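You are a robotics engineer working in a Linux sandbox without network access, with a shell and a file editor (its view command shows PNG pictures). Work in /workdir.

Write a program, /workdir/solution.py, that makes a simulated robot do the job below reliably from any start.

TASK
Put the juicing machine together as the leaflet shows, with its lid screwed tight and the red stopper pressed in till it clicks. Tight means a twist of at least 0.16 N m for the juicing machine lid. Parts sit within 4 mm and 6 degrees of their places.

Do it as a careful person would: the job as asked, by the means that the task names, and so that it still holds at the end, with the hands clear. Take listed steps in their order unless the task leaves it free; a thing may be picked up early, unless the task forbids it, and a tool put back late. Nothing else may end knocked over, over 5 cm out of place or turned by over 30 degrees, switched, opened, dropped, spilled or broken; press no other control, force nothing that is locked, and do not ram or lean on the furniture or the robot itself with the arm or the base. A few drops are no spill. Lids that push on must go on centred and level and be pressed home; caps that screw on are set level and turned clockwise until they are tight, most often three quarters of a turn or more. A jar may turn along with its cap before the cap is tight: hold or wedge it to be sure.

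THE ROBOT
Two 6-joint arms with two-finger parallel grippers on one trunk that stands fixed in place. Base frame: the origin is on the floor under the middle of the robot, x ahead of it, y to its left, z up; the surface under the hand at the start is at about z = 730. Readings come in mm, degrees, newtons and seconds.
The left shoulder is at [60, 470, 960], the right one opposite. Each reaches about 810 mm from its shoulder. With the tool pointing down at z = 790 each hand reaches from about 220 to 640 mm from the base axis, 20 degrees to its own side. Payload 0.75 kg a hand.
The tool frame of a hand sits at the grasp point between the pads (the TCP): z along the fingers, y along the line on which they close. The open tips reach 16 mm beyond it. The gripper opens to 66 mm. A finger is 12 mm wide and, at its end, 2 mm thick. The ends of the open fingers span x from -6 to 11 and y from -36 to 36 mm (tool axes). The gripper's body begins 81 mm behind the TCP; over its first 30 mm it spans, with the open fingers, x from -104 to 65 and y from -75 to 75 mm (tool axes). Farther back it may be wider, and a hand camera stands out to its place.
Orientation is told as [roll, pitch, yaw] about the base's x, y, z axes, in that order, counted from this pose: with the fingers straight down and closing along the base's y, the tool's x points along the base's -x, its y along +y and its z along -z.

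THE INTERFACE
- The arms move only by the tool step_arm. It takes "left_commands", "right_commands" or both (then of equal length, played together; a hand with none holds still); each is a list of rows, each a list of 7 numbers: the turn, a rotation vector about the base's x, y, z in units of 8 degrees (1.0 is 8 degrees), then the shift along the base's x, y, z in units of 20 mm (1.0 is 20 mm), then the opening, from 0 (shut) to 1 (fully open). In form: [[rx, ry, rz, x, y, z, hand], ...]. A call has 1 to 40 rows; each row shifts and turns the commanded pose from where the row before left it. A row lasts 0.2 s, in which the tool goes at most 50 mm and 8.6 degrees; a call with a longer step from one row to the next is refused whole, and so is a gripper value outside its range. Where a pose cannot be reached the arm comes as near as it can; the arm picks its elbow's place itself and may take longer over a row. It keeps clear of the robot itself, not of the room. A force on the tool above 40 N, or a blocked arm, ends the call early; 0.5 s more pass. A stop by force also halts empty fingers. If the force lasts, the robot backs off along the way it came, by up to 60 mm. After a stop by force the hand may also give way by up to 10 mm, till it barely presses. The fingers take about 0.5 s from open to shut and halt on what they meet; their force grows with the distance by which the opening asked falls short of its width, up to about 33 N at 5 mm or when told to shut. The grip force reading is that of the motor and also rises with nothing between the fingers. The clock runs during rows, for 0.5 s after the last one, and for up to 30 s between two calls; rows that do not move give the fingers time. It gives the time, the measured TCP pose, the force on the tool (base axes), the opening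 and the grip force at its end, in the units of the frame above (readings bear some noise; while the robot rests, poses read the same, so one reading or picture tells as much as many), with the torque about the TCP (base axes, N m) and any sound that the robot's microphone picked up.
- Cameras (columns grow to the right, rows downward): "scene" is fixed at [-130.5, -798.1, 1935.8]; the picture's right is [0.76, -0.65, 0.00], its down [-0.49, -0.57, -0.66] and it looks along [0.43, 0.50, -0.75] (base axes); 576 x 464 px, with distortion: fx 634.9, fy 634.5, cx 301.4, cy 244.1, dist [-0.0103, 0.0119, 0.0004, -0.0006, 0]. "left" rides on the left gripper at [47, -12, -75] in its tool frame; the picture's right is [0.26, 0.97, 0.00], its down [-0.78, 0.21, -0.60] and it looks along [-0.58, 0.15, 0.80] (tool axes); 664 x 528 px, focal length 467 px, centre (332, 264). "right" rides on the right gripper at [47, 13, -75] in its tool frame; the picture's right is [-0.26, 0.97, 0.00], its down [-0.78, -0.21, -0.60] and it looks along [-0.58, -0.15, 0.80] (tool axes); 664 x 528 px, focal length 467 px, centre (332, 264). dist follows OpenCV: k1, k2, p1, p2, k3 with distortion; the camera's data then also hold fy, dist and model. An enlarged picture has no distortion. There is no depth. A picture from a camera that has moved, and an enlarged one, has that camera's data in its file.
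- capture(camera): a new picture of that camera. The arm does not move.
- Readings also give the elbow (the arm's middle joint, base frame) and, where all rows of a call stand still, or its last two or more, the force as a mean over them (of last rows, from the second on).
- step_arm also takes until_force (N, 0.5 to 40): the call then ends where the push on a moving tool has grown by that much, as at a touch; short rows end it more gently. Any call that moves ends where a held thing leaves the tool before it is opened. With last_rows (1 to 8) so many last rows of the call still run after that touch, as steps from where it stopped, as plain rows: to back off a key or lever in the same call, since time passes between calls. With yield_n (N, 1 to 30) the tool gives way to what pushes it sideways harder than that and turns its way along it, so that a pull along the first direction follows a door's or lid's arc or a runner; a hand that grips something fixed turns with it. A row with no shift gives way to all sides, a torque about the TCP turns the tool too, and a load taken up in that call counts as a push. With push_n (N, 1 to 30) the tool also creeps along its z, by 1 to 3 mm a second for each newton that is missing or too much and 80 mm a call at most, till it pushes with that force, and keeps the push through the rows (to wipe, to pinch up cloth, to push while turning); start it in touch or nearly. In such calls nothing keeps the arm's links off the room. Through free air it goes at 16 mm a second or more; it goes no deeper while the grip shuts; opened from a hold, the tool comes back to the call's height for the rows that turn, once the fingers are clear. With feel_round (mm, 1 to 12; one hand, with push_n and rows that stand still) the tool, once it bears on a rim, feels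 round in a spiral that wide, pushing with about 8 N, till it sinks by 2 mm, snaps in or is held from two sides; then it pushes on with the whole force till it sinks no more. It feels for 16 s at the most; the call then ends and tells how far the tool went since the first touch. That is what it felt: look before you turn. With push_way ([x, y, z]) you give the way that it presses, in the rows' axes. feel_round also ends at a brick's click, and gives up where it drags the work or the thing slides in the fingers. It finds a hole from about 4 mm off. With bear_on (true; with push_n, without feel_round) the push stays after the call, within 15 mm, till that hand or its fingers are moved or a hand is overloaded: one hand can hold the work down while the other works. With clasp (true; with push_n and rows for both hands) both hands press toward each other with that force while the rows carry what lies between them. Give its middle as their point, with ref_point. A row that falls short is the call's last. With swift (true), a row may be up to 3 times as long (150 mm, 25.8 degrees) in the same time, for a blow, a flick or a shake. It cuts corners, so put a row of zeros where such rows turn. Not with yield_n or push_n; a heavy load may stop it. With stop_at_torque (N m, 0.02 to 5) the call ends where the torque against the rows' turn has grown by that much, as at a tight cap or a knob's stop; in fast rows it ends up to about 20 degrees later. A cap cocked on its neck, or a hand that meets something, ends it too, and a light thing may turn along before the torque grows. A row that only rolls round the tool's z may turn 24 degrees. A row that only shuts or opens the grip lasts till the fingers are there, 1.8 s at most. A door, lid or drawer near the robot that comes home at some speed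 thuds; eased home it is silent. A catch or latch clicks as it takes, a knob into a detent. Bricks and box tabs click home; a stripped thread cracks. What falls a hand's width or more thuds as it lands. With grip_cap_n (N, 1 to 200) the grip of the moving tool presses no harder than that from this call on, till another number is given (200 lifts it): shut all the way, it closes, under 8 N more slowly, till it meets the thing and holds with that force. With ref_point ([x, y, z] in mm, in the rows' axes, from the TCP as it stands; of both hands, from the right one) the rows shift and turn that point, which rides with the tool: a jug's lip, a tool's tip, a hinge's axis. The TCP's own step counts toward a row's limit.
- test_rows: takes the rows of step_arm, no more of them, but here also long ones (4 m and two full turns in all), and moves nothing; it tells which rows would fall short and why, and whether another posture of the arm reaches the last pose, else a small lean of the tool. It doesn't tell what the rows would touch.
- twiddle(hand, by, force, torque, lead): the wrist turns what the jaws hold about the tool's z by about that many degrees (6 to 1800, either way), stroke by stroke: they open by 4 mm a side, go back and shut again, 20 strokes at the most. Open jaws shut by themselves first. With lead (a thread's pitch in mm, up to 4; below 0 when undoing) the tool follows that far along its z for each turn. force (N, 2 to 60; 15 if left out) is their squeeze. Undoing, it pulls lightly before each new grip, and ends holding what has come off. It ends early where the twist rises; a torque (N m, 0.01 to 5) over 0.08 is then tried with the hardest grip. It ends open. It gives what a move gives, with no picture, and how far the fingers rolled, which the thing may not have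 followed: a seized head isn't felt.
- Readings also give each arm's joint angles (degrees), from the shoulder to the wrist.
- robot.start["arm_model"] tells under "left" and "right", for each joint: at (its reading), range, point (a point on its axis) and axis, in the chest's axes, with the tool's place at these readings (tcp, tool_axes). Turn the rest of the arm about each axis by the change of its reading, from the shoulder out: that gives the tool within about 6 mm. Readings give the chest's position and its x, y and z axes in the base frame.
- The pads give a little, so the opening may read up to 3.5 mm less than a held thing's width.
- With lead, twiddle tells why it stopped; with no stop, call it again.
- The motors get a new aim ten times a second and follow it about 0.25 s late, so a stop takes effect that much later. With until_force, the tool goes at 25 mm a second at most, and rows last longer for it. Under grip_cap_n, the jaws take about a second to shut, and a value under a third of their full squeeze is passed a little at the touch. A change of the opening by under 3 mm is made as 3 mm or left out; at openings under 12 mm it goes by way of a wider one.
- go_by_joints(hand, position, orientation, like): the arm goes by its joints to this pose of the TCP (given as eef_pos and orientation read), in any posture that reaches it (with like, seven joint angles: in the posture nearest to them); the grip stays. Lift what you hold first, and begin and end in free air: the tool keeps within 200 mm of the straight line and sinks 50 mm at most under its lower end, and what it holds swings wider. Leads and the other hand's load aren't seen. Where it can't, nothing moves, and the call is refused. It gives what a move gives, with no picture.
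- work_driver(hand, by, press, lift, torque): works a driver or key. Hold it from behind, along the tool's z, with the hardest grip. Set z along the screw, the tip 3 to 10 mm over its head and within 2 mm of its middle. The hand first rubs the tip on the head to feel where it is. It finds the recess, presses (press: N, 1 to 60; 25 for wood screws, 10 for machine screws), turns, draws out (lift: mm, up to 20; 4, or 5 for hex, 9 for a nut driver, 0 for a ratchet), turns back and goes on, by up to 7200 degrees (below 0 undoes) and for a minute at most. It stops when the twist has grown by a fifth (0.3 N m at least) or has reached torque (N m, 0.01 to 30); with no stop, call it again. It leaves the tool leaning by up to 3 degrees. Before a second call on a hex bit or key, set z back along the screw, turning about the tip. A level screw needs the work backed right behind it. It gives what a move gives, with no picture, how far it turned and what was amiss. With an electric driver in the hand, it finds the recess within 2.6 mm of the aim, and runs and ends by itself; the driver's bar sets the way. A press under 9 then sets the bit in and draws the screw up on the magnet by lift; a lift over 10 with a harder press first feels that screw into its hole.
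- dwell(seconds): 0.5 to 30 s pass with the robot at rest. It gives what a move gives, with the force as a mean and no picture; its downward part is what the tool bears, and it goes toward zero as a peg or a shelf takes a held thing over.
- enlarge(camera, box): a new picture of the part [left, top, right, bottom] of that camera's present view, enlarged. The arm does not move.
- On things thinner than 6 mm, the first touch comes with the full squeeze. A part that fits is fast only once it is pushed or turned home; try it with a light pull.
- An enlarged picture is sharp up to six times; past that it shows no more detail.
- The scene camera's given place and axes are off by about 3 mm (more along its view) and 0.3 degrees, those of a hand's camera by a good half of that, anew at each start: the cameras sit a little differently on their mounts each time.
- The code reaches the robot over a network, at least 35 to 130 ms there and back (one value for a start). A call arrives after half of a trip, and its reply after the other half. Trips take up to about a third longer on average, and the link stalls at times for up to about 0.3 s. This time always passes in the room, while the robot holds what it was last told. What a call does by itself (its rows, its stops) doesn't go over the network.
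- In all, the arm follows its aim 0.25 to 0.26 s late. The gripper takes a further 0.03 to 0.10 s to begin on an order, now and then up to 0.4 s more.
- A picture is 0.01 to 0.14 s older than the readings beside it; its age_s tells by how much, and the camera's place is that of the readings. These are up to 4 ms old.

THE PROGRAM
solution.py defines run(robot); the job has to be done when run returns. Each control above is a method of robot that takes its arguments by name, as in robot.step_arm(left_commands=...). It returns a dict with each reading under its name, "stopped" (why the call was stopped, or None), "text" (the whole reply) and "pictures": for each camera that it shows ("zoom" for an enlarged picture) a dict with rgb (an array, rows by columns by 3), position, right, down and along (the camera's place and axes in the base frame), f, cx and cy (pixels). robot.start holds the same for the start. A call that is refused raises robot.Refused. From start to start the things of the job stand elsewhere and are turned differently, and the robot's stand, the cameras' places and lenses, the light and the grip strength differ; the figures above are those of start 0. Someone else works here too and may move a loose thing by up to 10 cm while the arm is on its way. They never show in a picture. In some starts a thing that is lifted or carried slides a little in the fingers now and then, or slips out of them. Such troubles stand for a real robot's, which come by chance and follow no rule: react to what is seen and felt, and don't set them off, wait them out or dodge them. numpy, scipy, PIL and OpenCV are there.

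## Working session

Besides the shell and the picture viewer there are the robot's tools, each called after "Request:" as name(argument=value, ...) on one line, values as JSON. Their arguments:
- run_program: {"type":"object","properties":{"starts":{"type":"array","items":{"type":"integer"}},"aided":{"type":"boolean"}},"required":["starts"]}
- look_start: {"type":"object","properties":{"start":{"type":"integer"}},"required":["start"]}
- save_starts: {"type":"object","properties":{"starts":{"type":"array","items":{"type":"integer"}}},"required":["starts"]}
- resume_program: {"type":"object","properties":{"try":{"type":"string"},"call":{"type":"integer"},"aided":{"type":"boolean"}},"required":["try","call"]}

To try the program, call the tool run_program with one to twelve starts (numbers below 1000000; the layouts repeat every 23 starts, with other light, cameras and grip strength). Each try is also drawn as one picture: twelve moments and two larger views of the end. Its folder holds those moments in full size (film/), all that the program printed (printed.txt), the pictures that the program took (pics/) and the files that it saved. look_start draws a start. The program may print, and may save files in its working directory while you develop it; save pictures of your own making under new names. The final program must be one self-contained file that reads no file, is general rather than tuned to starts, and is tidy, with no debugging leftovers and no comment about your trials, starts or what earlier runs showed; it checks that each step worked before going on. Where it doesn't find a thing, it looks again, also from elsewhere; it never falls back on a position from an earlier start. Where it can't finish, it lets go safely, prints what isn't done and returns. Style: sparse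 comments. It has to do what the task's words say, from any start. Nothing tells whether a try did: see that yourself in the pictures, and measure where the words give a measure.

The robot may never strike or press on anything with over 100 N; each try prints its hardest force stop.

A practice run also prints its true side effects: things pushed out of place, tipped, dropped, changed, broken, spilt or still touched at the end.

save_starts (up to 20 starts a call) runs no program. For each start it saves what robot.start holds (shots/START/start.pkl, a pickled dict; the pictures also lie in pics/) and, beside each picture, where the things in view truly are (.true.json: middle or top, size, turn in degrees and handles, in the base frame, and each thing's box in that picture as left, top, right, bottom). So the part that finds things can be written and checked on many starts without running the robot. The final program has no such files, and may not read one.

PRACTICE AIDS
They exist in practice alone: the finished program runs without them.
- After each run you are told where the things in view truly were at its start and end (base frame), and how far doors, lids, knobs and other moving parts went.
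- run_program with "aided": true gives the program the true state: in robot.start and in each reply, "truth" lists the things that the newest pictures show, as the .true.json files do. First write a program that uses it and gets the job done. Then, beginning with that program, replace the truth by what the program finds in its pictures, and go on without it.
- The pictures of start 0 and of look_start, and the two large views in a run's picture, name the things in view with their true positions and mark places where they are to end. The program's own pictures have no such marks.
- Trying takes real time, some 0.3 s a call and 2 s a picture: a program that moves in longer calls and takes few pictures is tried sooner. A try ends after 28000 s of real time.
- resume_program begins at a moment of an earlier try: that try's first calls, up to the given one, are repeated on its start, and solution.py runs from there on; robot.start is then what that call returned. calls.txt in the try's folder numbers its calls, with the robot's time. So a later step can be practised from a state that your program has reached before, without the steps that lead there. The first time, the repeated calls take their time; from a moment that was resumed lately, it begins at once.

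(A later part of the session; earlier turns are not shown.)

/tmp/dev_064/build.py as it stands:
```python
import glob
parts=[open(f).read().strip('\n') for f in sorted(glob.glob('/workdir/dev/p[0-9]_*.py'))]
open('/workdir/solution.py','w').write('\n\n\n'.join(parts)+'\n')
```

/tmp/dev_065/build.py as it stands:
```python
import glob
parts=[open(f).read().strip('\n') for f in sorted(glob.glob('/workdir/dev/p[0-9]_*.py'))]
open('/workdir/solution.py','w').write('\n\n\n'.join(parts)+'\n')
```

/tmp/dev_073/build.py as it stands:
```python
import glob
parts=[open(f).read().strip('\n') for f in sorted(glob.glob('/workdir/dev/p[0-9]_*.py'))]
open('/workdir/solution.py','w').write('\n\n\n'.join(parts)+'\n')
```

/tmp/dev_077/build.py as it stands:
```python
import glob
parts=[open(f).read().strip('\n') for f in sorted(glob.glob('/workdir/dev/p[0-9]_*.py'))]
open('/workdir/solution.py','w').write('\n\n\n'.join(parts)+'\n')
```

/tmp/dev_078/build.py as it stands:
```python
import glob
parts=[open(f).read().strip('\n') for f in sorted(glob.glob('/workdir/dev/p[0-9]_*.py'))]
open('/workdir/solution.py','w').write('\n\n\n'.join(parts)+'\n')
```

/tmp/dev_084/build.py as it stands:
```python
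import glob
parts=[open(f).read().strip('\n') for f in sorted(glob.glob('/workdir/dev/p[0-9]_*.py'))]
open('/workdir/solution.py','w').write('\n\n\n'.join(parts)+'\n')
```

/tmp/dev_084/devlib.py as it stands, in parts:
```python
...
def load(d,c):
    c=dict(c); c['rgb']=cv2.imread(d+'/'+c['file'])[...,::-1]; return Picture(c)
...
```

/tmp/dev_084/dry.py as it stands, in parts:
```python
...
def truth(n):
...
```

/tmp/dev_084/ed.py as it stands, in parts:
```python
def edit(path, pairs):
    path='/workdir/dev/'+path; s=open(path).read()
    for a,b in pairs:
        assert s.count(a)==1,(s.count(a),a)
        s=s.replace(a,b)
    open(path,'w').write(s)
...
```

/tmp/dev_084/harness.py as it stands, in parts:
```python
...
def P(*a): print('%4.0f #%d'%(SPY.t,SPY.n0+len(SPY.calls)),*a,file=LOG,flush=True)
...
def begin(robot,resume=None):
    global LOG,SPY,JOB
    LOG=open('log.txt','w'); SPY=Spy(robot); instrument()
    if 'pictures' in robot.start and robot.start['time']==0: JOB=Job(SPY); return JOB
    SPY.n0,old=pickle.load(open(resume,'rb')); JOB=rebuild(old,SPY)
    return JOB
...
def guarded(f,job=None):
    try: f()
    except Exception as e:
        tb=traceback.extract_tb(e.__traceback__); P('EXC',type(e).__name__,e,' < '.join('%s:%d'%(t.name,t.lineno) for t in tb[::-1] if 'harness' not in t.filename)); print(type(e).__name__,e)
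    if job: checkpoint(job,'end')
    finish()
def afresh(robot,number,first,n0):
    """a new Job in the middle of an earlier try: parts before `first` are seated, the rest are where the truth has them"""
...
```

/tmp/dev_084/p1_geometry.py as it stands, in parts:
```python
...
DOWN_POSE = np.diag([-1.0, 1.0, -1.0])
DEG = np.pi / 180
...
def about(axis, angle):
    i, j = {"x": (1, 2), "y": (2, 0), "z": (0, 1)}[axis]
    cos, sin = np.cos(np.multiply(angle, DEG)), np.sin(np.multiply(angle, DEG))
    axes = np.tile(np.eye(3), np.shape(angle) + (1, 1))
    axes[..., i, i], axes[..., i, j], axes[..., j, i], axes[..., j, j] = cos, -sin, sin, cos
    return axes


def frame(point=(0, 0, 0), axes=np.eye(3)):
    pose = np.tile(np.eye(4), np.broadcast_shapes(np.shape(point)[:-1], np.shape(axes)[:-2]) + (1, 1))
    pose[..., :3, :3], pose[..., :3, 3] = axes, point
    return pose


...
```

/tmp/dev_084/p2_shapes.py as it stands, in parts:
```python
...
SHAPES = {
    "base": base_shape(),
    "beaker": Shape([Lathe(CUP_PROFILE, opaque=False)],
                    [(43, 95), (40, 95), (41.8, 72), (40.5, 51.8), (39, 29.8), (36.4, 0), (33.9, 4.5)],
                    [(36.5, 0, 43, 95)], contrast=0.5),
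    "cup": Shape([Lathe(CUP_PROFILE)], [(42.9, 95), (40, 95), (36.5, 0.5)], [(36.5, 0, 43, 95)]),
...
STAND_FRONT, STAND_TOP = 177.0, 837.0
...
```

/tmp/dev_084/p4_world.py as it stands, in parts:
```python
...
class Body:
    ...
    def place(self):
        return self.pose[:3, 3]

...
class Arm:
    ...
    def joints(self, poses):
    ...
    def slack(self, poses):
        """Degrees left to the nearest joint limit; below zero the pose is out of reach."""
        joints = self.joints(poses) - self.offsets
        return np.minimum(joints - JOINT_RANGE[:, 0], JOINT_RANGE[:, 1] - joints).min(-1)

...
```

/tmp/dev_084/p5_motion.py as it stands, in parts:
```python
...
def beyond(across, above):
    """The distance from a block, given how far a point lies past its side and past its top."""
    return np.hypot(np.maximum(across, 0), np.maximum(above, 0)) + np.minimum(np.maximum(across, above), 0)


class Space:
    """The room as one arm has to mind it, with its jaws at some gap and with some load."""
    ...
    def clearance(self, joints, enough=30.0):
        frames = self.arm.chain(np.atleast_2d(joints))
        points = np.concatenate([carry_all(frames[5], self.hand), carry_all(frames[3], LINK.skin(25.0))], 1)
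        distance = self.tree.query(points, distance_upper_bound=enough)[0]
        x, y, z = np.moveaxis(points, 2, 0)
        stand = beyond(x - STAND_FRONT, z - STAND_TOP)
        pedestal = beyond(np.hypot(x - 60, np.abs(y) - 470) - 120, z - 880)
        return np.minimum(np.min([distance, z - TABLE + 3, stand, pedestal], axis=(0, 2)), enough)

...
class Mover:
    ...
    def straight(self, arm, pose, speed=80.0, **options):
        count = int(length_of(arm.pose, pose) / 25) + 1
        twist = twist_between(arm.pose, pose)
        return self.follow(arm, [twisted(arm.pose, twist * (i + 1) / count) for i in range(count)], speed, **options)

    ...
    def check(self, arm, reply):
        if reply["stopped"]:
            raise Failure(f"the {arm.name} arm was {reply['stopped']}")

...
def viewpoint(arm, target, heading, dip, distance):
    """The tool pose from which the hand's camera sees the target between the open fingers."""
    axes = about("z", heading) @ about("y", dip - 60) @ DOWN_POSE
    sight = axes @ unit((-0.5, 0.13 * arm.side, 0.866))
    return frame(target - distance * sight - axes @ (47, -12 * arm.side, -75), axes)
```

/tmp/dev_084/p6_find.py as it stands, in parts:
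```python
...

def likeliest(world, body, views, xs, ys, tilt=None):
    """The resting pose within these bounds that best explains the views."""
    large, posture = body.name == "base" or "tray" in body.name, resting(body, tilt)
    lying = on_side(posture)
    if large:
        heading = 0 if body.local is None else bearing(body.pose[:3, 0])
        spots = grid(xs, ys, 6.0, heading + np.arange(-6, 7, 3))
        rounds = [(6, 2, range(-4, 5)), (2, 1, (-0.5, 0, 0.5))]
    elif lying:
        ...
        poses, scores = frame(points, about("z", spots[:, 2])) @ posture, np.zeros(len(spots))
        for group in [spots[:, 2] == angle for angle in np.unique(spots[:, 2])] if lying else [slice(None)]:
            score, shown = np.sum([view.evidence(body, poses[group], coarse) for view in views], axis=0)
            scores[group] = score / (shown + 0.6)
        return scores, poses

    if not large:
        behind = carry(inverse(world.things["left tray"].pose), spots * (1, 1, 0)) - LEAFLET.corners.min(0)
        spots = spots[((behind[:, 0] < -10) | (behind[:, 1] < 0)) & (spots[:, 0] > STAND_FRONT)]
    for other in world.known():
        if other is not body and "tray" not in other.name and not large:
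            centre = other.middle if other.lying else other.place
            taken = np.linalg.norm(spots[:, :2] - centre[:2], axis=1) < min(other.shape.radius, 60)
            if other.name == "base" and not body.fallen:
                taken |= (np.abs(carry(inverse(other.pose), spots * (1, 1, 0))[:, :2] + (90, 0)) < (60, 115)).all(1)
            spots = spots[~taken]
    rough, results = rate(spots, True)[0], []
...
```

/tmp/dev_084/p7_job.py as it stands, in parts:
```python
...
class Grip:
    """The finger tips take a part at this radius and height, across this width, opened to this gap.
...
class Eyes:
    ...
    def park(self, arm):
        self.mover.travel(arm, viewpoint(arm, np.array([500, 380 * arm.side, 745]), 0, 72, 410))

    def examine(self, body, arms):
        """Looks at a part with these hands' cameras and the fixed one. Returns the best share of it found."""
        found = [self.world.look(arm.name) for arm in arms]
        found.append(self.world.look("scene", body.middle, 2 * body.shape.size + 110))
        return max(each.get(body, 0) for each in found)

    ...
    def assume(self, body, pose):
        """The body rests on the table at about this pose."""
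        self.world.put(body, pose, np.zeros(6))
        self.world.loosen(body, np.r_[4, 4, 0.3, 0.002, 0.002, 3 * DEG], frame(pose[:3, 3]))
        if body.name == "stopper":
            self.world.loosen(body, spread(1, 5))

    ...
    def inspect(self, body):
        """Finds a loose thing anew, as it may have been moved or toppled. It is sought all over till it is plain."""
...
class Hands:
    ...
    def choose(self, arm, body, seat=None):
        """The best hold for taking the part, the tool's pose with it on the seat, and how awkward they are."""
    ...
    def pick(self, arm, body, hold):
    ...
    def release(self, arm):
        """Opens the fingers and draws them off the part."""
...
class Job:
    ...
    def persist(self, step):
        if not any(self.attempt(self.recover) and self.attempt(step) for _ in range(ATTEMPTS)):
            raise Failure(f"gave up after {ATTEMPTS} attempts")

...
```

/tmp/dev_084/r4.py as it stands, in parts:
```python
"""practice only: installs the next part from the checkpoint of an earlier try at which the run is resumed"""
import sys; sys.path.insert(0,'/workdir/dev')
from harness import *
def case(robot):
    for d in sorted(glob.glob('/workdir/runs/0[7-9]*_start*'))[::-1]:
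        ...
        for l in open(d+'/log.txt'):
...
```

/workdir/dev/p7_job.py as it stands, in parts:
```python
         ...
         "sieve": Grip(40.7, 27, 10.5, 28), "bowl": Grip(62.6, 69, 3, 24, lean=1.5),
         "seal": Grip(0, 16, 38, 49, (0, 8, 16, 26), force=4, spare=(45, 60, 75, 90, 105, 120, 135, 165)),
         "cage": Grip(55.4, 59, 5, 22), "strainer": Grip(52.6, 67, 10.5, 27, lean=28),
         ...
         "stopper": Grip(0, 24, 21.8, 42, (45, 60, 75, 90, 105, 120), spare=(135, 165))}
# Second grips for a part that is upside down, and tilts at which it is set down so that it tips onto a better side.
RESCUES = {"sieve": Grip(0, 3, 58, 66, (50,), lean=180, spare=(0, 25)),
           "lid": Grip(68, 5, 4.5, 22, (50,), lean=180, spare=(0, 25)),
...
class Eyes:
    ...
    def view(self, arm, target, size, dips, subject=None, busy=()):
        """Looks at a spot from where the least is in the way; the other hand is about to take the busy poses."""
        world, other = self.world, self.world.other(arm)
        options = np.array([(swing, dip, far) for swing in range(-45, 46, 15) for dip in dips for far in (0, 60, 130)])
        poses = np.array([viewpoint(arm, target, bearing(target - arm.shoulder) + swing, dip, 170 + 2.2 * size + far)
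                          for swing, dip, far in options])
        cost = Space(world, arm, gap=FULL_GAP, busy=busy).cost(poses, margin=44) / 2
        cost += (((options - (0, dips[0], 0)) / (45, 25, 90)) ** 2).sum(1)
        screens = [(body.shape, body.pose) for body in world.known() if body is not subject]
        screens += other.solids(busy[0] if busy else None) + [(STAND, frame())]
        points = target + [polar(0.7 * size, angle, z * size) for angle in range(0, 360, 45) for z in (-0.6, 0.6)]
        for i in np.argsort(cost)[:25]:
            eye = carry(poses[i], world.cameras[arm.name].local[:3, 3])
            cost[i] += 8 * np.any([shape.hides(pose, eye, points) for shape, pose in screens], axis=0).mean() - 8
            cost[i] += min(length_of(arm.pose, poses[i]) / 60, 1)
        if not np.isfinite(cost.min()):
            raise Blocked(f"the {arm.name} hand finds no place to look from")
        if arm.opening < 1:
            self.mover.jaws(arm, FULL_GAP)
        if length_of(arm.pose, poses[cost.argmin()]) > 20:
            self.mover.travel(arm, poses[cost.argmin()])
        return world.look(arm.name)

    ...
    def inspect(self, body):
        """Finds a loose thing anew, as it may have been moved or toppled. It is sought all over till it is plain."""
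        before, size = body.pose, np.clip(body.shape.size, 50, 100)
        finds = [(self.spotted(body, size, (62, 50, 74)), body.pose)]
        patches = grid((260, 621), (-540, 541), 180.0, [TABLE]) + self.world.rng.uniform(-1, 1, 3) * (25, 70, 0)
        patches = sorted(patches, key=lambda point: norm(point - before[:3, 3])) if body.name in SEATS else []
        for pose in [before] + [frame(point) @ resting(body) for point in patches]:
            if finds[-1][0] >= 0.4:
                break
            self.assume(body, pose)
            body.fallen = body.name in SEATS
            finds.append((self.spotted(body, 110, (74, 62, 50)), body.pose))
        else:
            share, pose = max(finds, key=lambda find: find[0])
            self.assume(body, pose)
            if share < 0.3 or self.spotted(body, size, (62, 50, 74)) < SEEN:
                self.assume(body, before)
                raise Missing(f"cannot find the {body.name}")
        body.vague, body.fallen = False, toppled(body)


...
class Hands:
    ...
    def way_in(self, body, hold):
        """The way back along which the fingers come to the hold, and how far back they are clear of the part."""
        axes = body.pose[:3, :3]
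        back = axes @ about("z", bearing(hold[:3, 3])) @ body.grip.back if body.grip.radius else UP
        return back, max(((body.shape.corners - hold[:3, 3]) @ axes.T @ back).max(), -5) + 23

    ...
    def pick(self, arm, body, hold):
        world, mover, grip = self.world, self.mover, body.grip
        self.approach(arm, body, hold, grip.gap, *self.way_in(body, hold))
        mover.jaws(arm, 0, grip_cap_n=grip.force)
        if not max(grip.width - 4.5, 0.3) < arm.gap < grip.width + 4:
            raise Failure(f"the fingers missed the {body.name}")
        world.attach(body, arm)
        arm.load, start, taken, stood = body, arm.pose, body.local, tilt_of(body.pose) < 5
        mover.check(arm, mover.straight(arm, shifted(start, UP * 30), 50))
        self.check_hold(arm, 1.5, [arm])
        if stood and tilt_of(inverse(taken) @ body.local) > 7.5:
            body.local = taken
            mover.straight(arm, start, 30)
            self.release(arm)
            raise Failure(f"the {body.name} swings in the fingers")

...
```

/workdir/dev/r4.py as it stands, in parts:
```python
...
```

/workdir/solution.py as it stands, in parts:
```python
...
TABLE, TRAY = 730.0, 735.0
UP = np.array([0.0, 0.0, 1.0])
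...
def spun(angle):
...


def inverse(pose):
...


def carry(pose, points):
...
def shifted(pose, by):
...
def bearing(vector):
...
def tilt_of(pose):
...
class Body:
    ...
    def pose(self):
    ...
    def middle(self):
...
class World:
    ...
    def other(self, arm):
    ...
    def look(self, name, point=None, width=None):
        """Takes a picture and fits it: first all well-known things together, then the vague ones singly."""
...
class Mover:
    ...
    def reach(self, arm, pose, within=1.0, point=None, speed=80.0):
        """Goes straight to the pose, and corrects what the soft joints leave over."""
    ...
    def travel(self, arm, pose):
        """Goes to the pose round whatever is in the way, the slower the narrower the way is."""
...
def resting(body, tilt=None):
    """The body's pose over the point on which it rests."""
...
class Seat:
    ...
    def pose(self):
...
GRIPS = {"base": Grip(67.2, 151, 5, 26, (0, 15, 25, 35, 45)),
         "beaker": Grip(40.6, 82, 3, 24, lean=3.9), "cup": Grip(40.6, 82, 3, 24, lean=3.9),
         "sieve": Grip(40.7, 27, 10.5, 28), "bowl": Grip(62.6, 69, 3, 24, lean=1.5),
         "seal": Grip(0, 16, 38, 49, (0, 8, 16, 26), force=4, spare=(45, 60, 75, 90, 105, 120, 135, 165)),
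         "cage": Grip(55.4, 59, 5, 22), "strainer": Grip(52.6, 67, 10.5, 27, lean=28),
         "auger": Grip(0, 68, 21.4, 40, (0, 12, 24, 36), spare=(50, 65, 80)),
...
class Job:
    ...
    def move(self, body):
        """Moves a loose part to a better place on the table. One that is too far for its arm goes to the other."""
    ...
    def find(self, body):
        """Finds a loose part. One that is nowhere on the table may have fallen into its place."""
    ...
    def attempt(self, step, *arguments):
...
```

```bash
cd /workdir && sed -n 120,160p dev/harness.py; cat dev/r3.py | head -40; grep -n "^UP\|^TABLE\|^TRAY\|^JOINT_RANGE\|^DOWN_POSE" -A1 dev/p[1-4]*.py | head -20; grep -n "def finger_shape" -A12 dev/p2_shapes.py; grep -n '"seal":\|"stopper":' dev/p2_shapes.py; ls runs/078_start230/*.pkl; cat dev/ed.py
```

```text
def afresh(robot,number,first,n0):
    """a new Job in the middle of an earlier try: parts before `first` are seated, the rest are where the truth has them"""
    global LOG,SPY,JOB
    LOG=open('log.txt','w'); SPY=Spy(robot); SPY.n0=n0; instrument(); now=robot.start
    SPY.start=pickle.load(open('/workdir/shots/%d/start.pkl'%number,'rb')); JOB=job=Job(SPY); w=job.world; w.note(now)
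    old={}
    for f in glob.glob('/workdir/shots/%d/pics/*.true.json'%number)+glob.glob('/workdir/shots/%d/pics/*.true.json'%(number%23)):
        d=json.load(open(f))
        for t in (d['things'] if isinstance(d,dict) else d):
            if t['name'] in NAMES: old.setdefault(NAMES[t['name']],t)
    SPY.capture(camera='scene'); T={**old,**SPY.truth}; order=list(SEATS); job.todo=order[order.index(first):]
    for n,k in (('base','base'),('left tray','trayL'),('right tray','trayR')):
        w.put(w.things[n],true_pose(T[k]),np.r_[2,2,0.3,0.002,0.002,DEG]); w.things[n].vague=False
    for n in order:
        b=w.things[n]
        if n not in job.todo: w.put(b,shifted(job.seats[n].pose,-UP*5*(n=='lid')),spread(1,0.5),job.base); b.vague=False
        elif n!=first: job.eyes.assume(b,frame(true_pose(T[n])[:3,3],about('z',T[n]['yaw']+180))@resting(b) if n=='stopper' else true_pose(T[n]))
    for a in w.arms.values(): a.opening=min(a.gap/66,1)
    return job
"""practice only: resumes just after a drop that is listed in the log of an earlier try"""
import sys; sys.path.insert(0,'/workdir/dev')
from harness import *
import harness,re
def case(robot):
    for d in sorted(glob.glob('/workdir/runs/0[7-9]*_start*'))[::-1]:
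        if not os.path.exists(d+'/calls.pkl'): continue
        for l in open(d+'/log.txt'):
            w=l.split()
            if len(w)>3 and w[2]=='INJECT' and abs(float(w[0])-robot.start['time'])<1.5:
                calls=pickle.load(open(d+'/calls.pkl','rb')); n=int(w[1][1:]); r=calls[n-1][2]
                if norm(np.subtract(r['left_eef_pos'],robot.start['left_eef_pos']))+norm(np.subtract(r['right_eef_pos'],robot.start['right_eef_pos']))<6: return int(d.split('start')[1]),w[3],n
def run(robot):
    number,name,call=case(robot); job=afresh(robot,number,name,call)
    class Lost(Exception): pass
    _li=Job.look_into
    def li(j,b):
        try: _li(j,b); P('IN SEAT',b.name)
        except Failure: raise Lost()
    Job.look_into=li
    def go():
        b=job.things[name]; arm=min(job.arms.values(),key=lambda a:a.gap); at=arm.place.copy(); P('INJECTED',name,at)
        for _ in range(2):
            for n in ('scene','left','right'): job.world.look(n)
        job.fell(b,at); devlib.ATTEMPTS=4
        job.persist(job.next_part)
    guarded(go,job)
dev/p1_geometry.py:17:TABLE, TRAY = 730.0, 735.0
dev/p1_geometry.py:18:UP = np.array([0.0, 0.0, 1.0])
dev/p1_geometry.py:19:DOWN_POSE = np.diag([-1.0, 1.0, -1.0])
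dev/p1_geometry.py-20-DEG = np.pi / 180
--
dev/p4_world.py:3:UPPER_ARM, FOREARM, WRIST = 305.9, 300.0, 200.0
dev/p4_world.py:4:JOINT_RANGE = np.array([(-170, 170), (-85, 78), (19, 160), (-168, 168), (20, 122), (-171, 171)])
dev/p4_world.py-5-SAG = np.array([0, -0.6, 0.15, 0, -1.0, 0])
90:def finger_shape(side):
91-    sections = [(16, -6, 7, 0, 2.5), (-40, -23, 24, 5, 24), (-50, -27, 28, 6, 26), (-71, -20, 20, 7, 26)]
92-    return Shape([Hull([(x, side * y, z) for z, x0, x1, y0, y1 in sections for x in (x0, x1) for y in (y0, y1)], 2.0)])
93-
94-
95-FINGERS = {side: finger_shape(side) for side in (-1, 1)}
96-PALM = Shape([Hull(box((-22, 30), (-75, 75), (-100, -71)), 2.0), Hull(box((-42, 28), (-32, 32), (-215, -100)), 2.0),
97-              Hull(box((-118, -42), (-24, 24), (-152, -108)), 2.0)])
98-LINK = Shape([Hull(box((-28, 28), (-32, 32), (-20, 320)))])
99-STAND_FRONT, STAND_TOP = 177.0, 837.0
100-STAND = Shape([Hull(box((-150, STAND_FRONT), (-520, 520), (TABLE, STAND_TOP)), -2.0)])
63:    "seal": Shape([Lathe([(10.5, 1.5), (15, 0), (15, 5), (18.6, 5), (19, 19), (10.5, 19), (10.5, 1.5)])],
84:    "stopper": Shape([Lathe([(0, 0), (6.6, 0), (6.6, 14), (10.8, 14), (10.8, 29.5), (9, 31.4), (0, 31.4)])],
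runs/078_start230/calls.pkl
runs/078_start230/ck_auger.pkl
runs/078_start230/ck_beaker.pkl
runs/078_start230/ck_bowl.pkl
runs/078_start230/ck_cage.pkl
runs/078_start230/ck_cup.pkl
runs/078_start230/ck_end.pkl
runs/078_start230/ck_hopper.pkl
runs/078_start230/ck_lid.pkl
runs/078_start230/ck_pull.pkl
runs/078_start230/ck_pusher.pkl
runs/078_start230/ck_seal.pkl
runs/078_start230/ck_sieve.pkl
runs/078_start230/ck_stopper.pkl
runs/078_start230/ck_strainer.pkl
def edit(path, pairs):
    path='/workdir/dev/'+path; s=open(path).read()
    for a,b in pairs:
        assert s.count(a)==1,(s.count(a),a)
        s=s.replace(a,b)
    open(path,'w').write(s)
def between(path,start,end,new):
    path='/workdir/dev/'+path; s=open(path).read()
    assert s.count(start)==1,(s.count(start),start)
    i=s.index(start); j=s.index(end,i+1) if end else len(s)
    open(path,'w').write(s[:i]+new+s[j:])
```

```bash
cd /workdir && cat > /tmp/reach.py <<'E'
import sys; sys.path.insert(0,'/workdir/dev')
from harness import *
n0,job=pickle.load(open('/workdir/runs/078_start230/ck_bowl.pkl','rb'))
w=job.world
for name in ('right','left'):
  arm=w.arms[name]
  for y in (-200,-340,-470):
    out=[]
    for slant in (30,45,60,75):
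        best=max((float(arm.slack(frame((171+11*np.sin(slant*DEG),y,746+11*np.cos(slant*DEG)),about('z',h)@about('y',slant)@about('z',f)@DOWN_POSE))),h,f) for h in range(-75,76,15) for f in (0,180))
        out.append((slant,round(best[0]),best[1],best[2]))
    print(name,y,out)
p=about('y',45)@DOWN_POSE; print(p[:,2])
E
python3 /tmp/reach.py
```

```text
right -200 [(30, 35, 15, 0), (45, 34, -30, 0), (60, 27, -60, 0), (75, 15, -45, 0)]
right -340 [(30, 32, 45, 0), (45, 35, -15, 0), (60, 27, -45, 0), (75, 15, -45, 0)]
right -470 [(30, 23, 0, 0), (45, 33, 0, 0), (60, 27, 75, 0), (75, 15, 60, 0)]
left -200 [(30, -3, 75, 180), (45, 4, 75, 180), (60, 3, 75, 180), (75, -2, 75, 180)]
left -340 [(30, -18, 75, 180), (45, -18, 75, 180), (60, -18, -45, 180), (75, -21, -45, 180)]
left -470 [(30, -18, 75, 180), (45, -18, 75, 180), (60, -18, -15, 180), (75, -20, -30, 180)]
[-0.71  0.   -0.71]
```

```bash
cd /workdir/dev && sed -n 92,124p p6_find.py && python3 - <<'E'
from ed import *
edit('p2_shapes.py',[("STAND_FRONT, STAND_TOP = 177.0, 837.0","STAND_FRONT, STAND_BOTTOM, STAND_TOP = 177.0, 770.0, 837.0"),
 ("(-520, 520), (TABLE, STAND_TOP))","(-520, 520), (STAND_BOTTOM, STAND_TOP))")])
edit('p5_motion.py',[("stand = beyond(x - STAND_FRONT, z - STAND_TOP)","stand = beyond(x - STAND_FRONT, np.maximum(z - STAND_TOP, STAND_BOTTOM - z))")])
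edit('p6_find.py',[("        spots = spots[((behind[:, 0] < -10) | (behind[:, 1] < 0)) & (spots[:, 0] > STAND_FRONT)]",
 "        spots = spots[((behind[:, 0] < -10) | (behind[:, 1] < 0)) & (spots[:, 0] > STAND_FRONT - 27 * low(body))]"),
 ("def likeliest(",'''def low(body):
    """Whether the part fits under the robot's stand, which overhangs the table."""
    return body.shape.height < STAND_BOTTOM - TABLE - 5


def by_stand(point):
    return point[0] < STAND_FRONT + 30


def likeliest(''')])
edit('p7_job.py',[
 ('"seal": Grip(0, 16, 38, 49,','"seal": Grip(0, 16, 35.5, 49,'),
 ('''# Second grips for a part that is upside down, and tilts at which it is set down so that it tips onto a better side.
RESCUES = {"sieve"''','''# Second grips for a part that is upside down or under the stand, and tilts at which a part is set down so that it
# tips onto a better side.
RESCUES = {"seal": Grip(0, 12, 35.5, 49, (45,), force=4, spare=(38,)),
           "sieve"'''),
 ('''        world, other = self.world, self.world.other(arm)
        options = np''','''        world, other = self.world, self.world.other(arm)
        heading, dips = (180, (38, 28, 48)) if by_stand(target) else (bearing(target - arm.shoulder), dips)
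        options = np'''),
 ('''        poses = np.array([viewpoint(arm, target, bearing(target - arm.shoulder) + swing, dip, 170 + 2.2 * size + far)
''','''        poses = np.array([viewpoint(arm, target, heading + swing, dip, 170 + 2.2 * size + far)
'''),
 ('''        patches = sorted(patches, key''','''        if low(body):
            patches = np.r_[patches, [(STAND_FRONT, y, TABLE) for y in (-440, -220, 220, 440)]]
        patches = sorted(patches, key'''),
 ('''        back = axes @ about("z", bearing(hold[:3, 3])) @ body.grip.back if body.grip.radius else UP
''','''        if body.grip.radius:
            back = axes @ about("z", bearing(hold[:3, 3])) @ body.grip.back
        else:
            back = -axes @ hold[:3, 2] if by_stand(body.middle) else UP
'''),
 ('''        arm.load, start, taken, stood = body, arm.pose, body.local, tilt_of(body.pose) < 5
''','''        arm.load, under = body, STAND_FRONT - carry(body.pose, body.shape.corners)[:, 0].min()
        if under > 0:
            mover.check(arm, mover.straight(arm, shifted(arm.pose, np.array([under + 25, 0, 5])), 30))
        start, taken, stood = arm.pose, body.local, tilt_of(body.pose) < 5
''')])
E
cat > r5.py <<'E'
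"""practice only: goes on in an unaided try, with the part last seen at a given place"""
import sys; sys.path.insert(0,'/workdir/dev')
from harness import *
def run(robot):
    job=afresh(robot,236,'seal',352)
    def go():
        for _ in range(2):
            for n in ('scene','left','right'): job.world.look(n)
        b=job.things['seal']; job.eyes.assume(b,frame((228,-326,TABLE))); b.vague=False
        devlib.ATTEMPTS=3
        job.persist(job.next_part)
    guarded(go,job)
E
cd /workdir && cat dev/devlib.py | head -20; python3 dev/build.py; python3 -c "
import solution as s
print({k:round(v.height,1) for k,v in s.SHAPES.items()})"; cp dev/r5.py solution.py
```

```text
def resting(body, tilt=None):
    """The body's pose over the point on which it rests."""
    tilt = postures(body)[0] if tilt is None else tilt
    pose = frame(axes=about("y", tilt)) @ frame(-UP * body.shape.middle)
    return shifted(pose, -UP * carry(pose, body.shape.corners)[:, 2].min())


def floor_under(world, points):
    height = np.full(len(points), TABLE)
    for tray in (world.things["left tray"], world.things["right tray"]):
        if tray.local is not None:
            height[(np.abs(carry(inverse(tray.pose), points)[:, :2]) < (172, 157)).all(1)] = TRAY
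    base = world.things["base"]
    if base.local is not None:
        planes = base.shape.solids[0].planes
        level = carry(inverse(base.pose), points) * (1, 1, 0) + UP
        height[(level @ planes[:, :3].T + planes[:, 3] < 0).all(1)] = TABLE + PLATE_TOP
    return height


def grid(xs, ys, step, turns=(0,)):
    return np.stack(np.meshgrid(np.arange(*xs, step), np.arange(*ys, step), turns), 3).reshape(-1, 3)


def likeliest(world, body, views, xs, ys, tilt=None):
    """The resting pose within these bounds that best explains the views."""
    large, posture = body.name == "base" or "tray" in body.name, resting(body, tilt)
    lying = on_side(posture)
    if large:
        heading = 0 if body.local is None else bearing(body.pose[:3, 0])
        spots = grid(xs, ys, 6.0, heading + np.arange(-6, 7, 3))
        rounds = [(6, 2, range(-4, 5)), (2, 1, (-0.5, 0, 0.5))]
"""loads the parts of the solution into one namespace for offline work"""
import glob,os,pickle,sys,time
HERE=os.path.dirname(os.path.abspath(__file__))
for _f in sorted(glob.glob(HERE+'/p[0-9]_*.py')): exec(compile(open(_f).read(),_f,'exec'),globals())
cv2.setNumThreads(1)
np.set_printoptions(precision=2,suppress=True,linewidth=170)
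NAMES={'juicing machine base':'base','pulp cup':'cup','juice beaker':'beaker','froth sieve':'sieve','juicing bowl':'bowl','shaft seal':'seal','wiper cage':'cage','strainer basket':'strainer','juicing auger':'auger','feed hopper':'hopper','food pusher':'pusher','juicing machine lid':'lid','spout stopper':'stopper','juicing machine fittings tray':'trayR','juicing machine parts tray':'trayL'}
OFFS={'base':(37.5,0,0),'bowl':(18.7,0,0)}
def true_pose(t):
    n=NAMES[t['name']]; R=about('z',t['yaw']+90)
    z=t['foot_top_z'][0]
    if z==735: z=TRAY
    return frame(np.array([*t['centre'][:2],z])+R@OFFS.get(n,(0,0,0)),R)
def shape_of(n): return SHAPES['tray' if n.startswith('tray') else n]
def read_pose(r,h): return frame(r[h+'_eef_pos'],Rotation.from_euler('xyz',r[h+'_orientation'],degrees=True).as_matrix()@DOWN_POSE)
def load(d,c):
    c=dict(c); c['rgb']=cv2.imread(d+'/'+c['file'])[...,::-1]; return Picture(c)
def draw(pic,E,sup=None,s=1,gamma=.7):
    im=(255*(pic.rgb[...,::-1]/255.)**gamma).astype(np.uint8); im=cv2.resize(im,None,fx=s,fy=s,interpolation=cv2.INTER_CUBIC)
    for i,u in enumerate(E.pixels):
{'base': np.float64(186.0), 'beaker': np.float64(95.0), 'cup': np.float64(95.0), 'sieve': np.float64(31.0), 'bowl': np.float64(85.0), 'seal': np.float64(19.0), 'cage': np.float64(62.0), 'strainer': np.float64(74.0), 'auger': np.float64(80.0), 'lid': np.float64(81.0), 'hopper': np.float64(44.0), 'pusher': np.float64(90.0), 'stopper': np.float64(31.4), 'tray': np.float64(8.7)}
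```

Request:
save_starts(starts=[236])

```text
shots/236: start.pkl, pics/000_scene.true.json, pics/000_right.true.json, pics/000_left.true.json
```

Request:
resume_program(try="084_start236", call=352, aided=true)

```text
start 236: the program ran to its end; ended at 446 s after 25 calls; force stops 0; side effects: none; picture: runs/088_start236/film.png
truly, at the start (base frame, mm): juicing machine base middle [521.0, -64.0, 823.0], turned -88.0 degrees; pulp cup middle [481.0, -474.0, 782.0], turned -90.0 degrees; juice beaker middle [480.0, -274.0, 782.0], turned -90.0 degrees; froth sieve middle [276.0, -512.0, 745.0], turned 80.0 degrees; juicing bowl middle [567.0, 355.0, 777.0], turned -93.0 degrees; shaft seal middle [228.0, -327.0, 740.0], turned -78.0 degrees; wiper cage middle [605.0, -298.0, 766.0], turned -90.0 degrees; strainer basket middle [633.0, -469.0, 772.0], turned 145.0 degrees; juicing auger middle [463.0, 205.0, 775.0], turned -93.0 degrees; feed hopper middle [588.0, 198.0, 757.0], turned -93.0 degrees; food pusher middle [361.0, 230.0, 780.0], turned -93.0 degrees; juicing machine lid middle [402.0, 371.0, 775.0], turned -93.0 degrees; spout stopper middle [376.0, -449.0, 746.0], turned -78.0 degrees; juicing machine fittings tray middle [505.0, -374.0, 734.0], turned -90.0 degrees; juicing machine parts tray middle [490.0, 293.0, 734.0], turned -93.0 degrees
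truly, at the end (base frame, mm): juicing machine base middle [327.0, -26.0, 823.0], turned -101.0 degrees; pulp cup middle [277.0, 59.0, 789.0], turned -174.0 degrees; juice beaker middle [250.0, -83.0, 788.0], turned -123.0 degrees; froth sieve middle [251.0, -81.0, 825.0], turned -13.0 degrees; juicing bowl middle [347.0, -30.0, 912.0], turned -99.0 degrees; shaft seal middle [171.0, -340.0, 740.0], turned -79.0 degrees; wiper cage middle [605.0, -298.0, 766.0], turned -90.0 degrees; juicing auger middle [463.0, 205.0, 775.0], turned -93.0 degrees; feed hopper middle [588.0, 198.0, 757.0], turned -93.0 degrees; food pusher middle [361.0, 230.0, 780.0], turned -93.0 degrees; juicing machine lid middle [402.0, 371.0, 775.0], turned -93.0 degrees; juicing machine fittings tray middle [505.0, -374.0, 734.0], turned -90.0 degrees; juicing machine parts tray middle [490.0, 293.0, 734.0], turned -93.0 degrees
Failure gave up after 3 attempts
```

```bash
cd /workdir && python3 dev/build.py; d=$(ls -d runs/*_start236 | tail -1); echo $d; grep -vE "look |nudge|strain" $d/log.txt | cut -c1-200 | head -70
```

```text
runs/088_start236
 414 #359 INSTALL seal
 414 #359  INSPECT seal
 417 #360    jaws 66.0 -> 65.5 0.0
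 422 #362   refind seal 0.00 [ 228. -326.  740.] tilt 0 shares [0.] ev [(-0.12, 1.0)] n [93] | true [171.0, -340.0, 740.0] 0
 425 #365   refind seal 0.00 [ 228. -326.  740.] tilt 0 shares [0. 0.] ev [(-0.14, 1.0), (0.0, 0.0)] n [66, 0] | true [171.0, -340.0, 740.0] 0
 428 #368   refind seal 0.00 [ 266. -313.  740.] tilt 0 shares [0. 0.] ev [(-0.13, 1.0), (0.0, 0.0)] n [64, 0] | true [171.0, -340.0, 740.0] 0
 436 #371   refind seal 1.00 [ 169. -344.  738.] tilt 2 shares [0.53 0.  ] ev [(0.12, 0.41), (0.0, 0.0)] n [28, 0] | true [171.0, -340.0, 740.0] 0
 441 #374   SPOT seal 0.44 ev 0.28/1.00 [ 174. -343.  743.] tilt 1 miss 5 true tilt 0 
 441 #374  choose seal cost inf z at pick [-0.   -0.24  0.97] put [-0.05 -0.25  0.97] [362. -29. 866.]
 441 #374  MOVE seal
 441 #374  choose seal cost inf z at pick [-0.   -0.24  0.97]
 441 #374  choose seal cost inf z at pick [-0.   -0.24  0.97]
 441 #374  choose seal cost inf z at pick [ 0.   -0.72 -0.7 ]
 441 #374  choose seal cost inf z at pick [ 0.   -0.72 -0.7 ]
 441 #374 SAY setback: no way to hold the seal move:654 < bring:745 < install:823 < next_part:883 < attempt:872
 441 #374 INSTALL seal
 441 #374  INSPECT seal
 444 #376   refind seal 1.00 [ 175. -343.  743.] tilt 1 shares [0.58] ev [(0.32, 1.0)] n [95] | true [171.0, -340.0, 740.0] 0
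 444 #376  choose seal cost inf z at pick [-0.   -0.24  0.97] put [-0.05 -0.25  0.97] [362. -29. 866.]
 444 #376  MOVE seal
 444 #376  choose seal cost inf z at pick [-0.   -0.24  0.97]
 444 #376  choose seal cost inf z at pick [-0.   -0.24  0.97]
 444 #376  choose seal cost inf z at pick [-0.   -0.72 -0.69]
 444 #376  choose seal cost inf z at pick [-0.   -0.72 -0.69]
 444 #376 SAY setback: no way to hold the seal move:654 < bring:745 < install:823 < next_part:883 < attempt:872
 444 #376 INSTALL seal
 444 #376  INSPECT seal
 444 #377   refind seal 1.00 [ 175. -343.  743.] tilt 1 shares [0.56] ev [(0.31, 1.0)] n [95] | true [171.0, -340.0, 740.0] 0
 444 #377  choose seal cost inf z at pick [-0.   -0.24  0.97] put [-0.05 -0.25  0.97] [362. -29. 866.]
 444 #377  MOVE seal
 444 #377  choose seal cost inf z at pick [-0.   -0.24  0.97]
 444 #377  choose seal cost inf z at pick [-0.   -0.24  0.97]
 444 #377  choose seal cost inf z at pick [-0.   -0.72 -0.69]
 444 #377  choose seal cost inf z at pick [-0.   -0.72 -0.69]
 444 #377 SAY setback: no way to hold the seal move:654 < bring:745 < install:823 < next_part:883 < attempt:872
 444 #377 EXC Failure gave up after 3 attempts persist:880 < go:11
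 444 #377 CHECKPOINT end
 444 #377 cpu 13 mem 263
```

```bash
cd /workdir && cat > /tmp/cl.py <<'E'
import sys; sys.path.insert(0,'/workdir/dev')
from harness import *
n0,job=pickle.load(open('/workdir/runs/088_start236/ck_end.pkl','rb'))
w=job.world; arm=w.arms['right']; b=w.things['seal']; print(b.place, w.things['base'].place, w.things['right tray'].place)
sp=Space(w,arm,[b,w.arms['left']],49)
for x in (175,182,190,200):
  for h in (10,13,16):
    out=[]
    for s in (24,30,38,45,52):
        best=None
        for f in (0,180):
            ax=about('y',s)@about('z',f)@DOWN_POSE
            p=frame(np.array([x,-343,b.place[2]+h])-11*ax[:,2],ax); pts=carry(p,sp.hand)
            st=beyond(pts[:,0]-STAND_FRONT,np.maximum(pts[:,2]-STAND_TOP,STAND_BOTTOM-pts[:,2]))
            r=(round(float(sp.clearance(arm.joints(p))[0]),1),f,round(float(st.min()),1),int(pts[st.argmin(),2]),round(float(pts[:,2].min()-TABLE),1),int(arm.slack(p)))
            if best is None or (r[5]>2,r[0])>(best[5]>2,best[0]): best=r
        out.append((s,)+best)
    print(x,h,*out)
E
python3 /tmp/cl.py
```

```text
[ 174.64 -342.72  733.32] [361.13 -32.12 729.92] [ 507.31 -370.48  729.84]
175 10 (24, -5.6, 180, -5.6, 775, 5.9, 5) (30, -2.7, 180, -2.7, 772, 5.5, 3) (38, 0.4, 0, 0.4, 773, 5.7, 32) (45, 2.7, 0, 2.7, 768, 5.5, 34) (52, -3.4, 0, 5.3, 766, -6.4, 29)
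175 13 (24, -5.8, 180, -5.8, 776, 8.9, 5) (30, -3.0, 180, -3.0, 775, 8.5, 3) (38, -0.9, 0, -0.9, 771, 8.7, 33) (45, 1.1, 0, 1.1, 770, 8.5, 34) (52, -0.4, 0, 3.7, 767, -3.4, 30)
175 16 (24, -6.0, 180, -6.0, 778, 11.9, 6) (30, -3.9, 180, -3.9, 773, 11.5, 3) (38, -1.9, 0, -1.9, 772, 11.7, 33) (45, 0.1, 0, 0.1, 770, 11.5, 35) (52, 2.6, 0, 2.7, 767, -0.4, 30)
182 10 (24, 1.0, 180, 1.0, 772, 5.9, 5) (30, 3.4, 180, 3.4, 769, 5.5, 3) (38, 5.8, 0, 5.8, 767, 5.7, 33) (45, 8.5, 0, 8.6, 767, 5.5, 33) (52, -3.4, 0, 11.2, 764, -6.4, 29)
182 13 (24, 0.5, 180, 0.5, 770, 8.9, 5) (30, 2.7, 180, 2.7, 769, 8.5, 3) (38, 4.9, 0, 4.9, 768, 8.7, 34) (45, 7.5, 0, 7.5, 768, 8.5, 34) (52, -0.4, 0, 9.3, 764, -3.4, 29)
182 16 (24, 0.3, 180, 0.3, 772, 11.9, 6) (30, 2.5, 180, 2.5, 768, 11.5, 3) (38, 4.0, 0, 4.0, 767, 11.7, 34) (45, 5.8, 0, 5.8, 767, 11.5, 35) (52, 2.6, 0, 7.9, 767, -0.4, 30)
190 10 (24, 8.6, 180, 8.6, 768, 5.9, 5) (30, 8.5, 180, 11.2, 766, 5.5, 3) (38, 8.7, 0, 10.6, 843, 5.7, 34) (45, 8.5, 0, 15.7, 761, 5.5, 33) (52, -3.4, 0, 17.7, 761, -6.4, 28)
190 13 (24, 8.3, 180, 8.3, 769, 8.9, 5) (30, 10.7, 180, 10.7, 769, 8.5, 3) (38, 11.7, 0, 12.3, 764, 8.7, 35) (45, 11.5, 0, 14.3, 764, 8.5, 34) (52, -0.4, 0, 16.1, 759, -3.4, 29)
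190 16 (24, 8.1, 180, 8.1, 767, 11.9, 6) (30, 9.9, 180, 9.9, 768, 11.5, 3) (38, 11.3, 0, 11.3, 767, 11.7, 35) (45, 13.1, 0, 13.1, 761, 11.5, 34) (52, 2.6, 0, 14.2, 762, -0.4, 29)
200 10 (24, 8.9, 180, 18.6, 768, 5.9, 5) (30, 8.5, 180, 21.0, 766, 5.5, 3) (38, 8.7, 0, 19.6, 843, 5.7, 36) (45, 8.5, 0, 24.7, 761, 5.5, 32) (52, -3.4, 0, 25.9, 756, -6.4, 28)
200 13 (24, 11.9, 180, 18.3, 769, 8.9, 5) (30, 11.5, 180, 20.3, 765, 8.5, 3) (38, 11.7, 0, 20.7, 846, 8.7, 36) (45, 11.5, 0, 23.1, 758, 8.5, 33) (52, -0.4, 0, 24.3, 754, -3.4, 28)
200 16 (24, 14.9, 180, 17.9, 767, 11.9, 6) (30, 14.5, 180, 19.7, 766, 11.5, 3) (38, 14.7, 0, 20.6, 761, 11.7, 37) (45, 14.5, 0, 21.9, 761, 11.5, 34) (52, 2.6, 0, 22.5, 757, -0.4, 29)
```

```bash
cd /workdir/dev && python3 - <<'E'
from ed import *
edit('p7_job.py',[
 ('''# Second grips for a part that is upside down or under the stand, and tilts at which a part is set down so that it
# tips onto a better side.
RESCUES = {"seal": Grip(0, 12, 35.5, 49, (45,), force=4, spare=(38,)),
           "sieve"''','''# Second grips for a part that is upside down, and tilts at which it is set down so that it tips onto a better side.
RESCUES = {"sieve"''')])
E
cat > r6.py <<'E'
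"""practice only: the robot first puts the next part by the stand, forgets that, and goes on"""
import sys; sys.path.insert(0,'/workdir/dev')
from harness import *
from r4 import case
WHERE={'216':(183,-350),'230':(200,-400)}
def run(robot):
    f,name=case(robot); job=begin(robot,f); job.todo=job.todo[job.todo.index(name)+1:]
    x,y=WHERE[f.split('start')[1][:3]]
    def go():
        b=job.things[job.todo[0]]; arm=job.arms['right']; h,m=job.hands,job.mover
        job.eyes.inspect(b); old=b.pose
        b.grip=Grip(0,16,35.5,49,(45,),force=4,spare=())
        hold,_,c=h.choose(arm,b); h.pick(arm,b,hold)
        poses=frame((x,y,TABLE))@spun(np.arange(0,360,5))@inverse(b.local)
        p=poses[poses[:,0,2].argmin()]
        m.travel(arm,shifted(p,np.array([60,0,30]))); m.reach(arm,shifted(p,np.array([40,0,6])),1); job.eyes.examine(b,[arm])
        m.reach(arm,shifted(p,UP*4),1,speed=30); m.reach(arm,shifted(p,UP*1),1,speed=30); h.release(arm)
        m.straight(arm,shifted(arm.pose,np.array([50,0,50]))); job.eyes.examine(b,[arm]); P('PUT',SPY.truth['seal'])
        job.eyes.park(arm); job.eyes.assume(b,frame((x+65,y+20,TABLE))); b.vague=False; devlib.ATTEMPTS=3
        job.persist(job.next_part)
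    guarded(go,job)
E
cd /workdir && cp dev/r6.py solution.py; grep "CHECKPOINT bowl" runs/078_start216/log.txt runs/078_start230/log.txt
```

```text
runs/078_start216/log.txt: 386 #296 CHECKPOINT bowl
runs/078_start230/log.txt: 390 #321 CHECKPOINT bowl
```

Request:
resume_program(try="078_start216", call=296, aided=true)

```text
start 216: the program crashed; ended at 386 s after 0 calls; force stops 0; side effects: none; picture: runs/089_start216/film.png
truly, at the start (base frame, mm): juicing machine base middle [460.0, -40.0, 823.0], turned -88.0 degrees; pulp cup middle [478.0, -476.0, 782.0], turned -92.0 degrees; juice beaker middle [483.0, -277.0, 782.0], turned -92.0 degrees; froth sieve middle [396.0, -374.0, 750.0], turned -92.0 degrees; juicing bowl middle [558.0, 369.0, 777.0], turned -88.0 degrees; shaft seal middle [270.0, -305.0, 740.0], turned -28.0 degrees; wiper cage middle [608.0, -305.0, 766.0], turned -92.0 degrees; strainer basket middle [617.0, -498.0, 772.0], turned 20.0 degrees; juicing auger middle [468.0, 210.0, 775.0], turned -88.0 degrees; feed hopper middle [593.0, 214.0, 757.0], turned -88.0 degrees; food pusher middle [364.0, 226.0, 780.0], turned -88.0 degrees; juicing machine lid middle [392.0, 370.0, 775.0], turned -88.0 degrees; spout stopper middle [479.0, -348.0, 746.0], turned -13.0 degrees; juicing machine fittings tray middle [506.0, -377.0, 734.0], turned -92.0 degrees
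truly, at the end (base frame, mm): juicing machine base middle [333.0, -42.0, 823.0], turned -94.0 degrees; pulp cup middle [272.0, 35.0, 789.0], turned 25.0 degrees; juice beaker middle [263.0, -108.0, 788.0], turned -85.0 degrees; froth sieve middle [262.0, -107.0, 825.0], turned 72.0 degrees; juicing bowl middle [354.0, -43.0, 912.0], turned -94.0 degrees; shaft seal middle [270.0, -305.0, 740.0], turned -28.0 degrees; wiper cage middle [608.0, -305.0, 766.0], turned -92.0 degrees; strainer basket middle [617.0, -498.0, 772.0], turned 20.0 degrees; juicing auger middle [468.0, 210.0, 775.0], turned -88.0 degrees; feed hopper middle [593.0, 214.0, 757.0], turned -88.0 degrees; food pusher middle [364.0, 226.0, 780.0], turned -88.0 degrees; juicing machine lid middle [392.0, 370.0, 775.0], turned -88.0 degrees; spout stopper middle [479.0, -345.0, 746.0], turned 78.0 degrees; juicing machine parts tray middle [487.0, 301.0, 734.0], turned -88.0 degrees
Traceback (most recent call last):
  File "solution.py", line 7, in run
    f,name=case(robot); job=begin(robot,f); job.todo=job.todo[job.todo.index(name)+1:]
    ^^^^^^
TypeError: cannot unpack non-iterable NoneType object
```

Request:
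resume_program(try="078_start230", call=321, aided=true)

```text
start 230: the program crashed; ended at 393 s after 0 calls; force stops 0; side effects: none; picture: runs/090_start230/film.png
truly, at the start (base frame, mm): juicing machine base middle [484.0, -5.0, 823.0], turned -84.0 degrees; pulp cup middle [399.0, -449.0, 782.0], turned 63.0 degrees; juice beaker middle [476.0, -228.0, 782.0], turned -90.0 degrees; froth sieve middle [392.0, -329.0, 750.0], turned -90.0 degrees; juicing bowl middle [564.0, 390.0, 777.0], turned -87.0 degrees; shaft seal middle [484.0, -332.0, 744.0], turned -49.0 degrees; wiper cage middle [601.0, -253.0, 766.0], turned -90.0 degrees; strainer basket middle [602.0, -403.0, 772.0], turned -90.0 degrees; juicing auger middle [477.0, 229.0, 775.0], turned -87.0 degrees; feed hopper middle [602.0, 236.0, 757.0], turned -87.0 degrees; food pusher middle [359.0, 240.0, 780.0], turned 98.0 degrees; juicing machine lid middle [398.0, 388.0, 775.0], turned -87.0 degrees; spout stopper middle [255.0, -331.0, 741.0], turned -58.0 degrees; juicing machine fittings tray middle [502.0, -328.0, 734.0], turned -90.0 degrees; juicing machine parts tray middle [494.0, 320.0, 734.0], turned -87.0 degrees
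truly, at the end (base frame, mm): juicing machine base middle [327.0, -40.0, 823.0], turned -98.0 degrees; pulp cup middle [273.0, 40.0, 789.0], turned 4.0 degrees; juice beaker middle [254.0, -105.0, 789.0], turned 172.0 degrees; froth sieve middle [392.0, -322.0, 750.0], turned -70.0 degrees; juicing bowl middle [347.0, -43.0, 912.0], turned -98.0 degrees; shaft seal middle [484.0, -332.0, 744.0], turned -49.0 degrees; wiper cage middle [601.0, -253.0, 766.0], turned -90.0 degrees; strainer basket middle [602.0, -403.0, 772.0], turned -90.0 degrees; juicing auger middle [477.0, 229.0, 775.0], turned -87.0 degrees; feed hopper middle [602.0, 236.0, 757.0], turned -87.0 degrees; food pusher middle [359.0, 240.0, 780.0], turned 98.0 degrees; juicing machine lid middle [398.0, 388.0, 775.0], turned -87.0 degrees; spout stopper middle [255.0, -331.0, 741.0], turned -58.0 degrees; juicing machine fittings tray middle [502.0, -328.0, 734.0], turned -90.0 degrees
Traceback (most recent call last):
  File "solution.py", line 7, in run
    f,name=case(robot); job=begin(robot,f); job.todo=job.todo[job.todo.index(name)+1:]
    ^^^^^^
TypeError: cannot unpack non-iterable NoneType object
```

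```bash
cd /workdir && python3 dev/build.py; for d in $(ls -d runs/* | tail -2); do echo $d; sed -n '/PUT\|EXC/,$p' $d/log.txt | grep -E "PUT|EXC|SAY|refind|SPOT|choose|MOVE|PICK|SET_ASIDE|jaws 0|TRUTH|!!" | cut -c1-170 | head -24; done
```

```text
runs/089_start216
runs/090_start230sed: can't read runs/089_start216/log.txt: No such file or directory
sed: can't read runs/090_start230/log.txt: No such file or directory
```

```bash
cd /workdir/dev && cat > r6.py <<'E'
"""practice only: the robot first puts a small part by the stand, forgets that, and fetches it again"""
import sys; sys.path.insert(0,'/workdir/dev')
from harness import *
def run(robot):
    job=begin(robot)
    def go():
        job.persist(job.eyes.survey)
        k=int(job.base.place[0])%3; arm=job.arms['right']; h,m=job.hands,job.mover
        for name,(x,y) in (('seal',((183,-350),(200,-400),(188,-260))[k]),('stopper',((192,-260),(186,-300),(200,-380))[k])):
            b=job.things[name]; job.eyes.inspect(b)
            b.grip=Grip(0,16,35.5,49,(45,),force=4,spare=()) if name=='seal' else Grip(0,24,21.8,42,(45,),spare=())
            hold,_,c=h.choose(arm,b); h.pick(arm,b,hold); b.grip=GRIPS[name]
            lie=b.pose.copy(); lie[:2,3]-=b.middle[:2]; lie=shifted(lie,-UP*carry(lie,b.shape.corners)[:,2].min())
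            poses=frame((x,y,TABLE))@spun(np.arange(0,360,5))@lie@inverse(b.local)
            p=poses[poses[:,0,2].argmin()]
            m.travel(arm,shifted(p,np.array([60,0,30]))); m.reach(arm,shifted(p,np.array([40,0,6])),1); job.eyes.examine(b,[arm])
            m.reach(arm,shifted(p,UP*4),1,speed=30); m.reach(arm,shifted(p,UP*1),1,speed=30); h.release(arm)
            m.straight(arm,shifted(arm.pose,np.array([50,0,50]))); job.eyes.examine(b,[arm]); P('PUT',name,SPY.truth[name]['centre'],SPY.truth[name]['tilt'])
            job.eyes.park(arm); job.eyes.assume(b,frame((x+65,y+20,TABLE))@resting(b)); b.vague=False
            def fetch():
                b.grip=GRIPS[name]; job.find(b); job.move(b)
            devlib.ATTEMPTS=2; job.attempt(job.persist,fetch); job.eyes.examine(b,[arm]); P('GOT',name,SPY.truth[name]['centre'],SPY.truth[name]['tilt'])
    guarded(go,job)
E
cd /workdir && cp dev/r6.py solution.py
```

```text
(no output)
```

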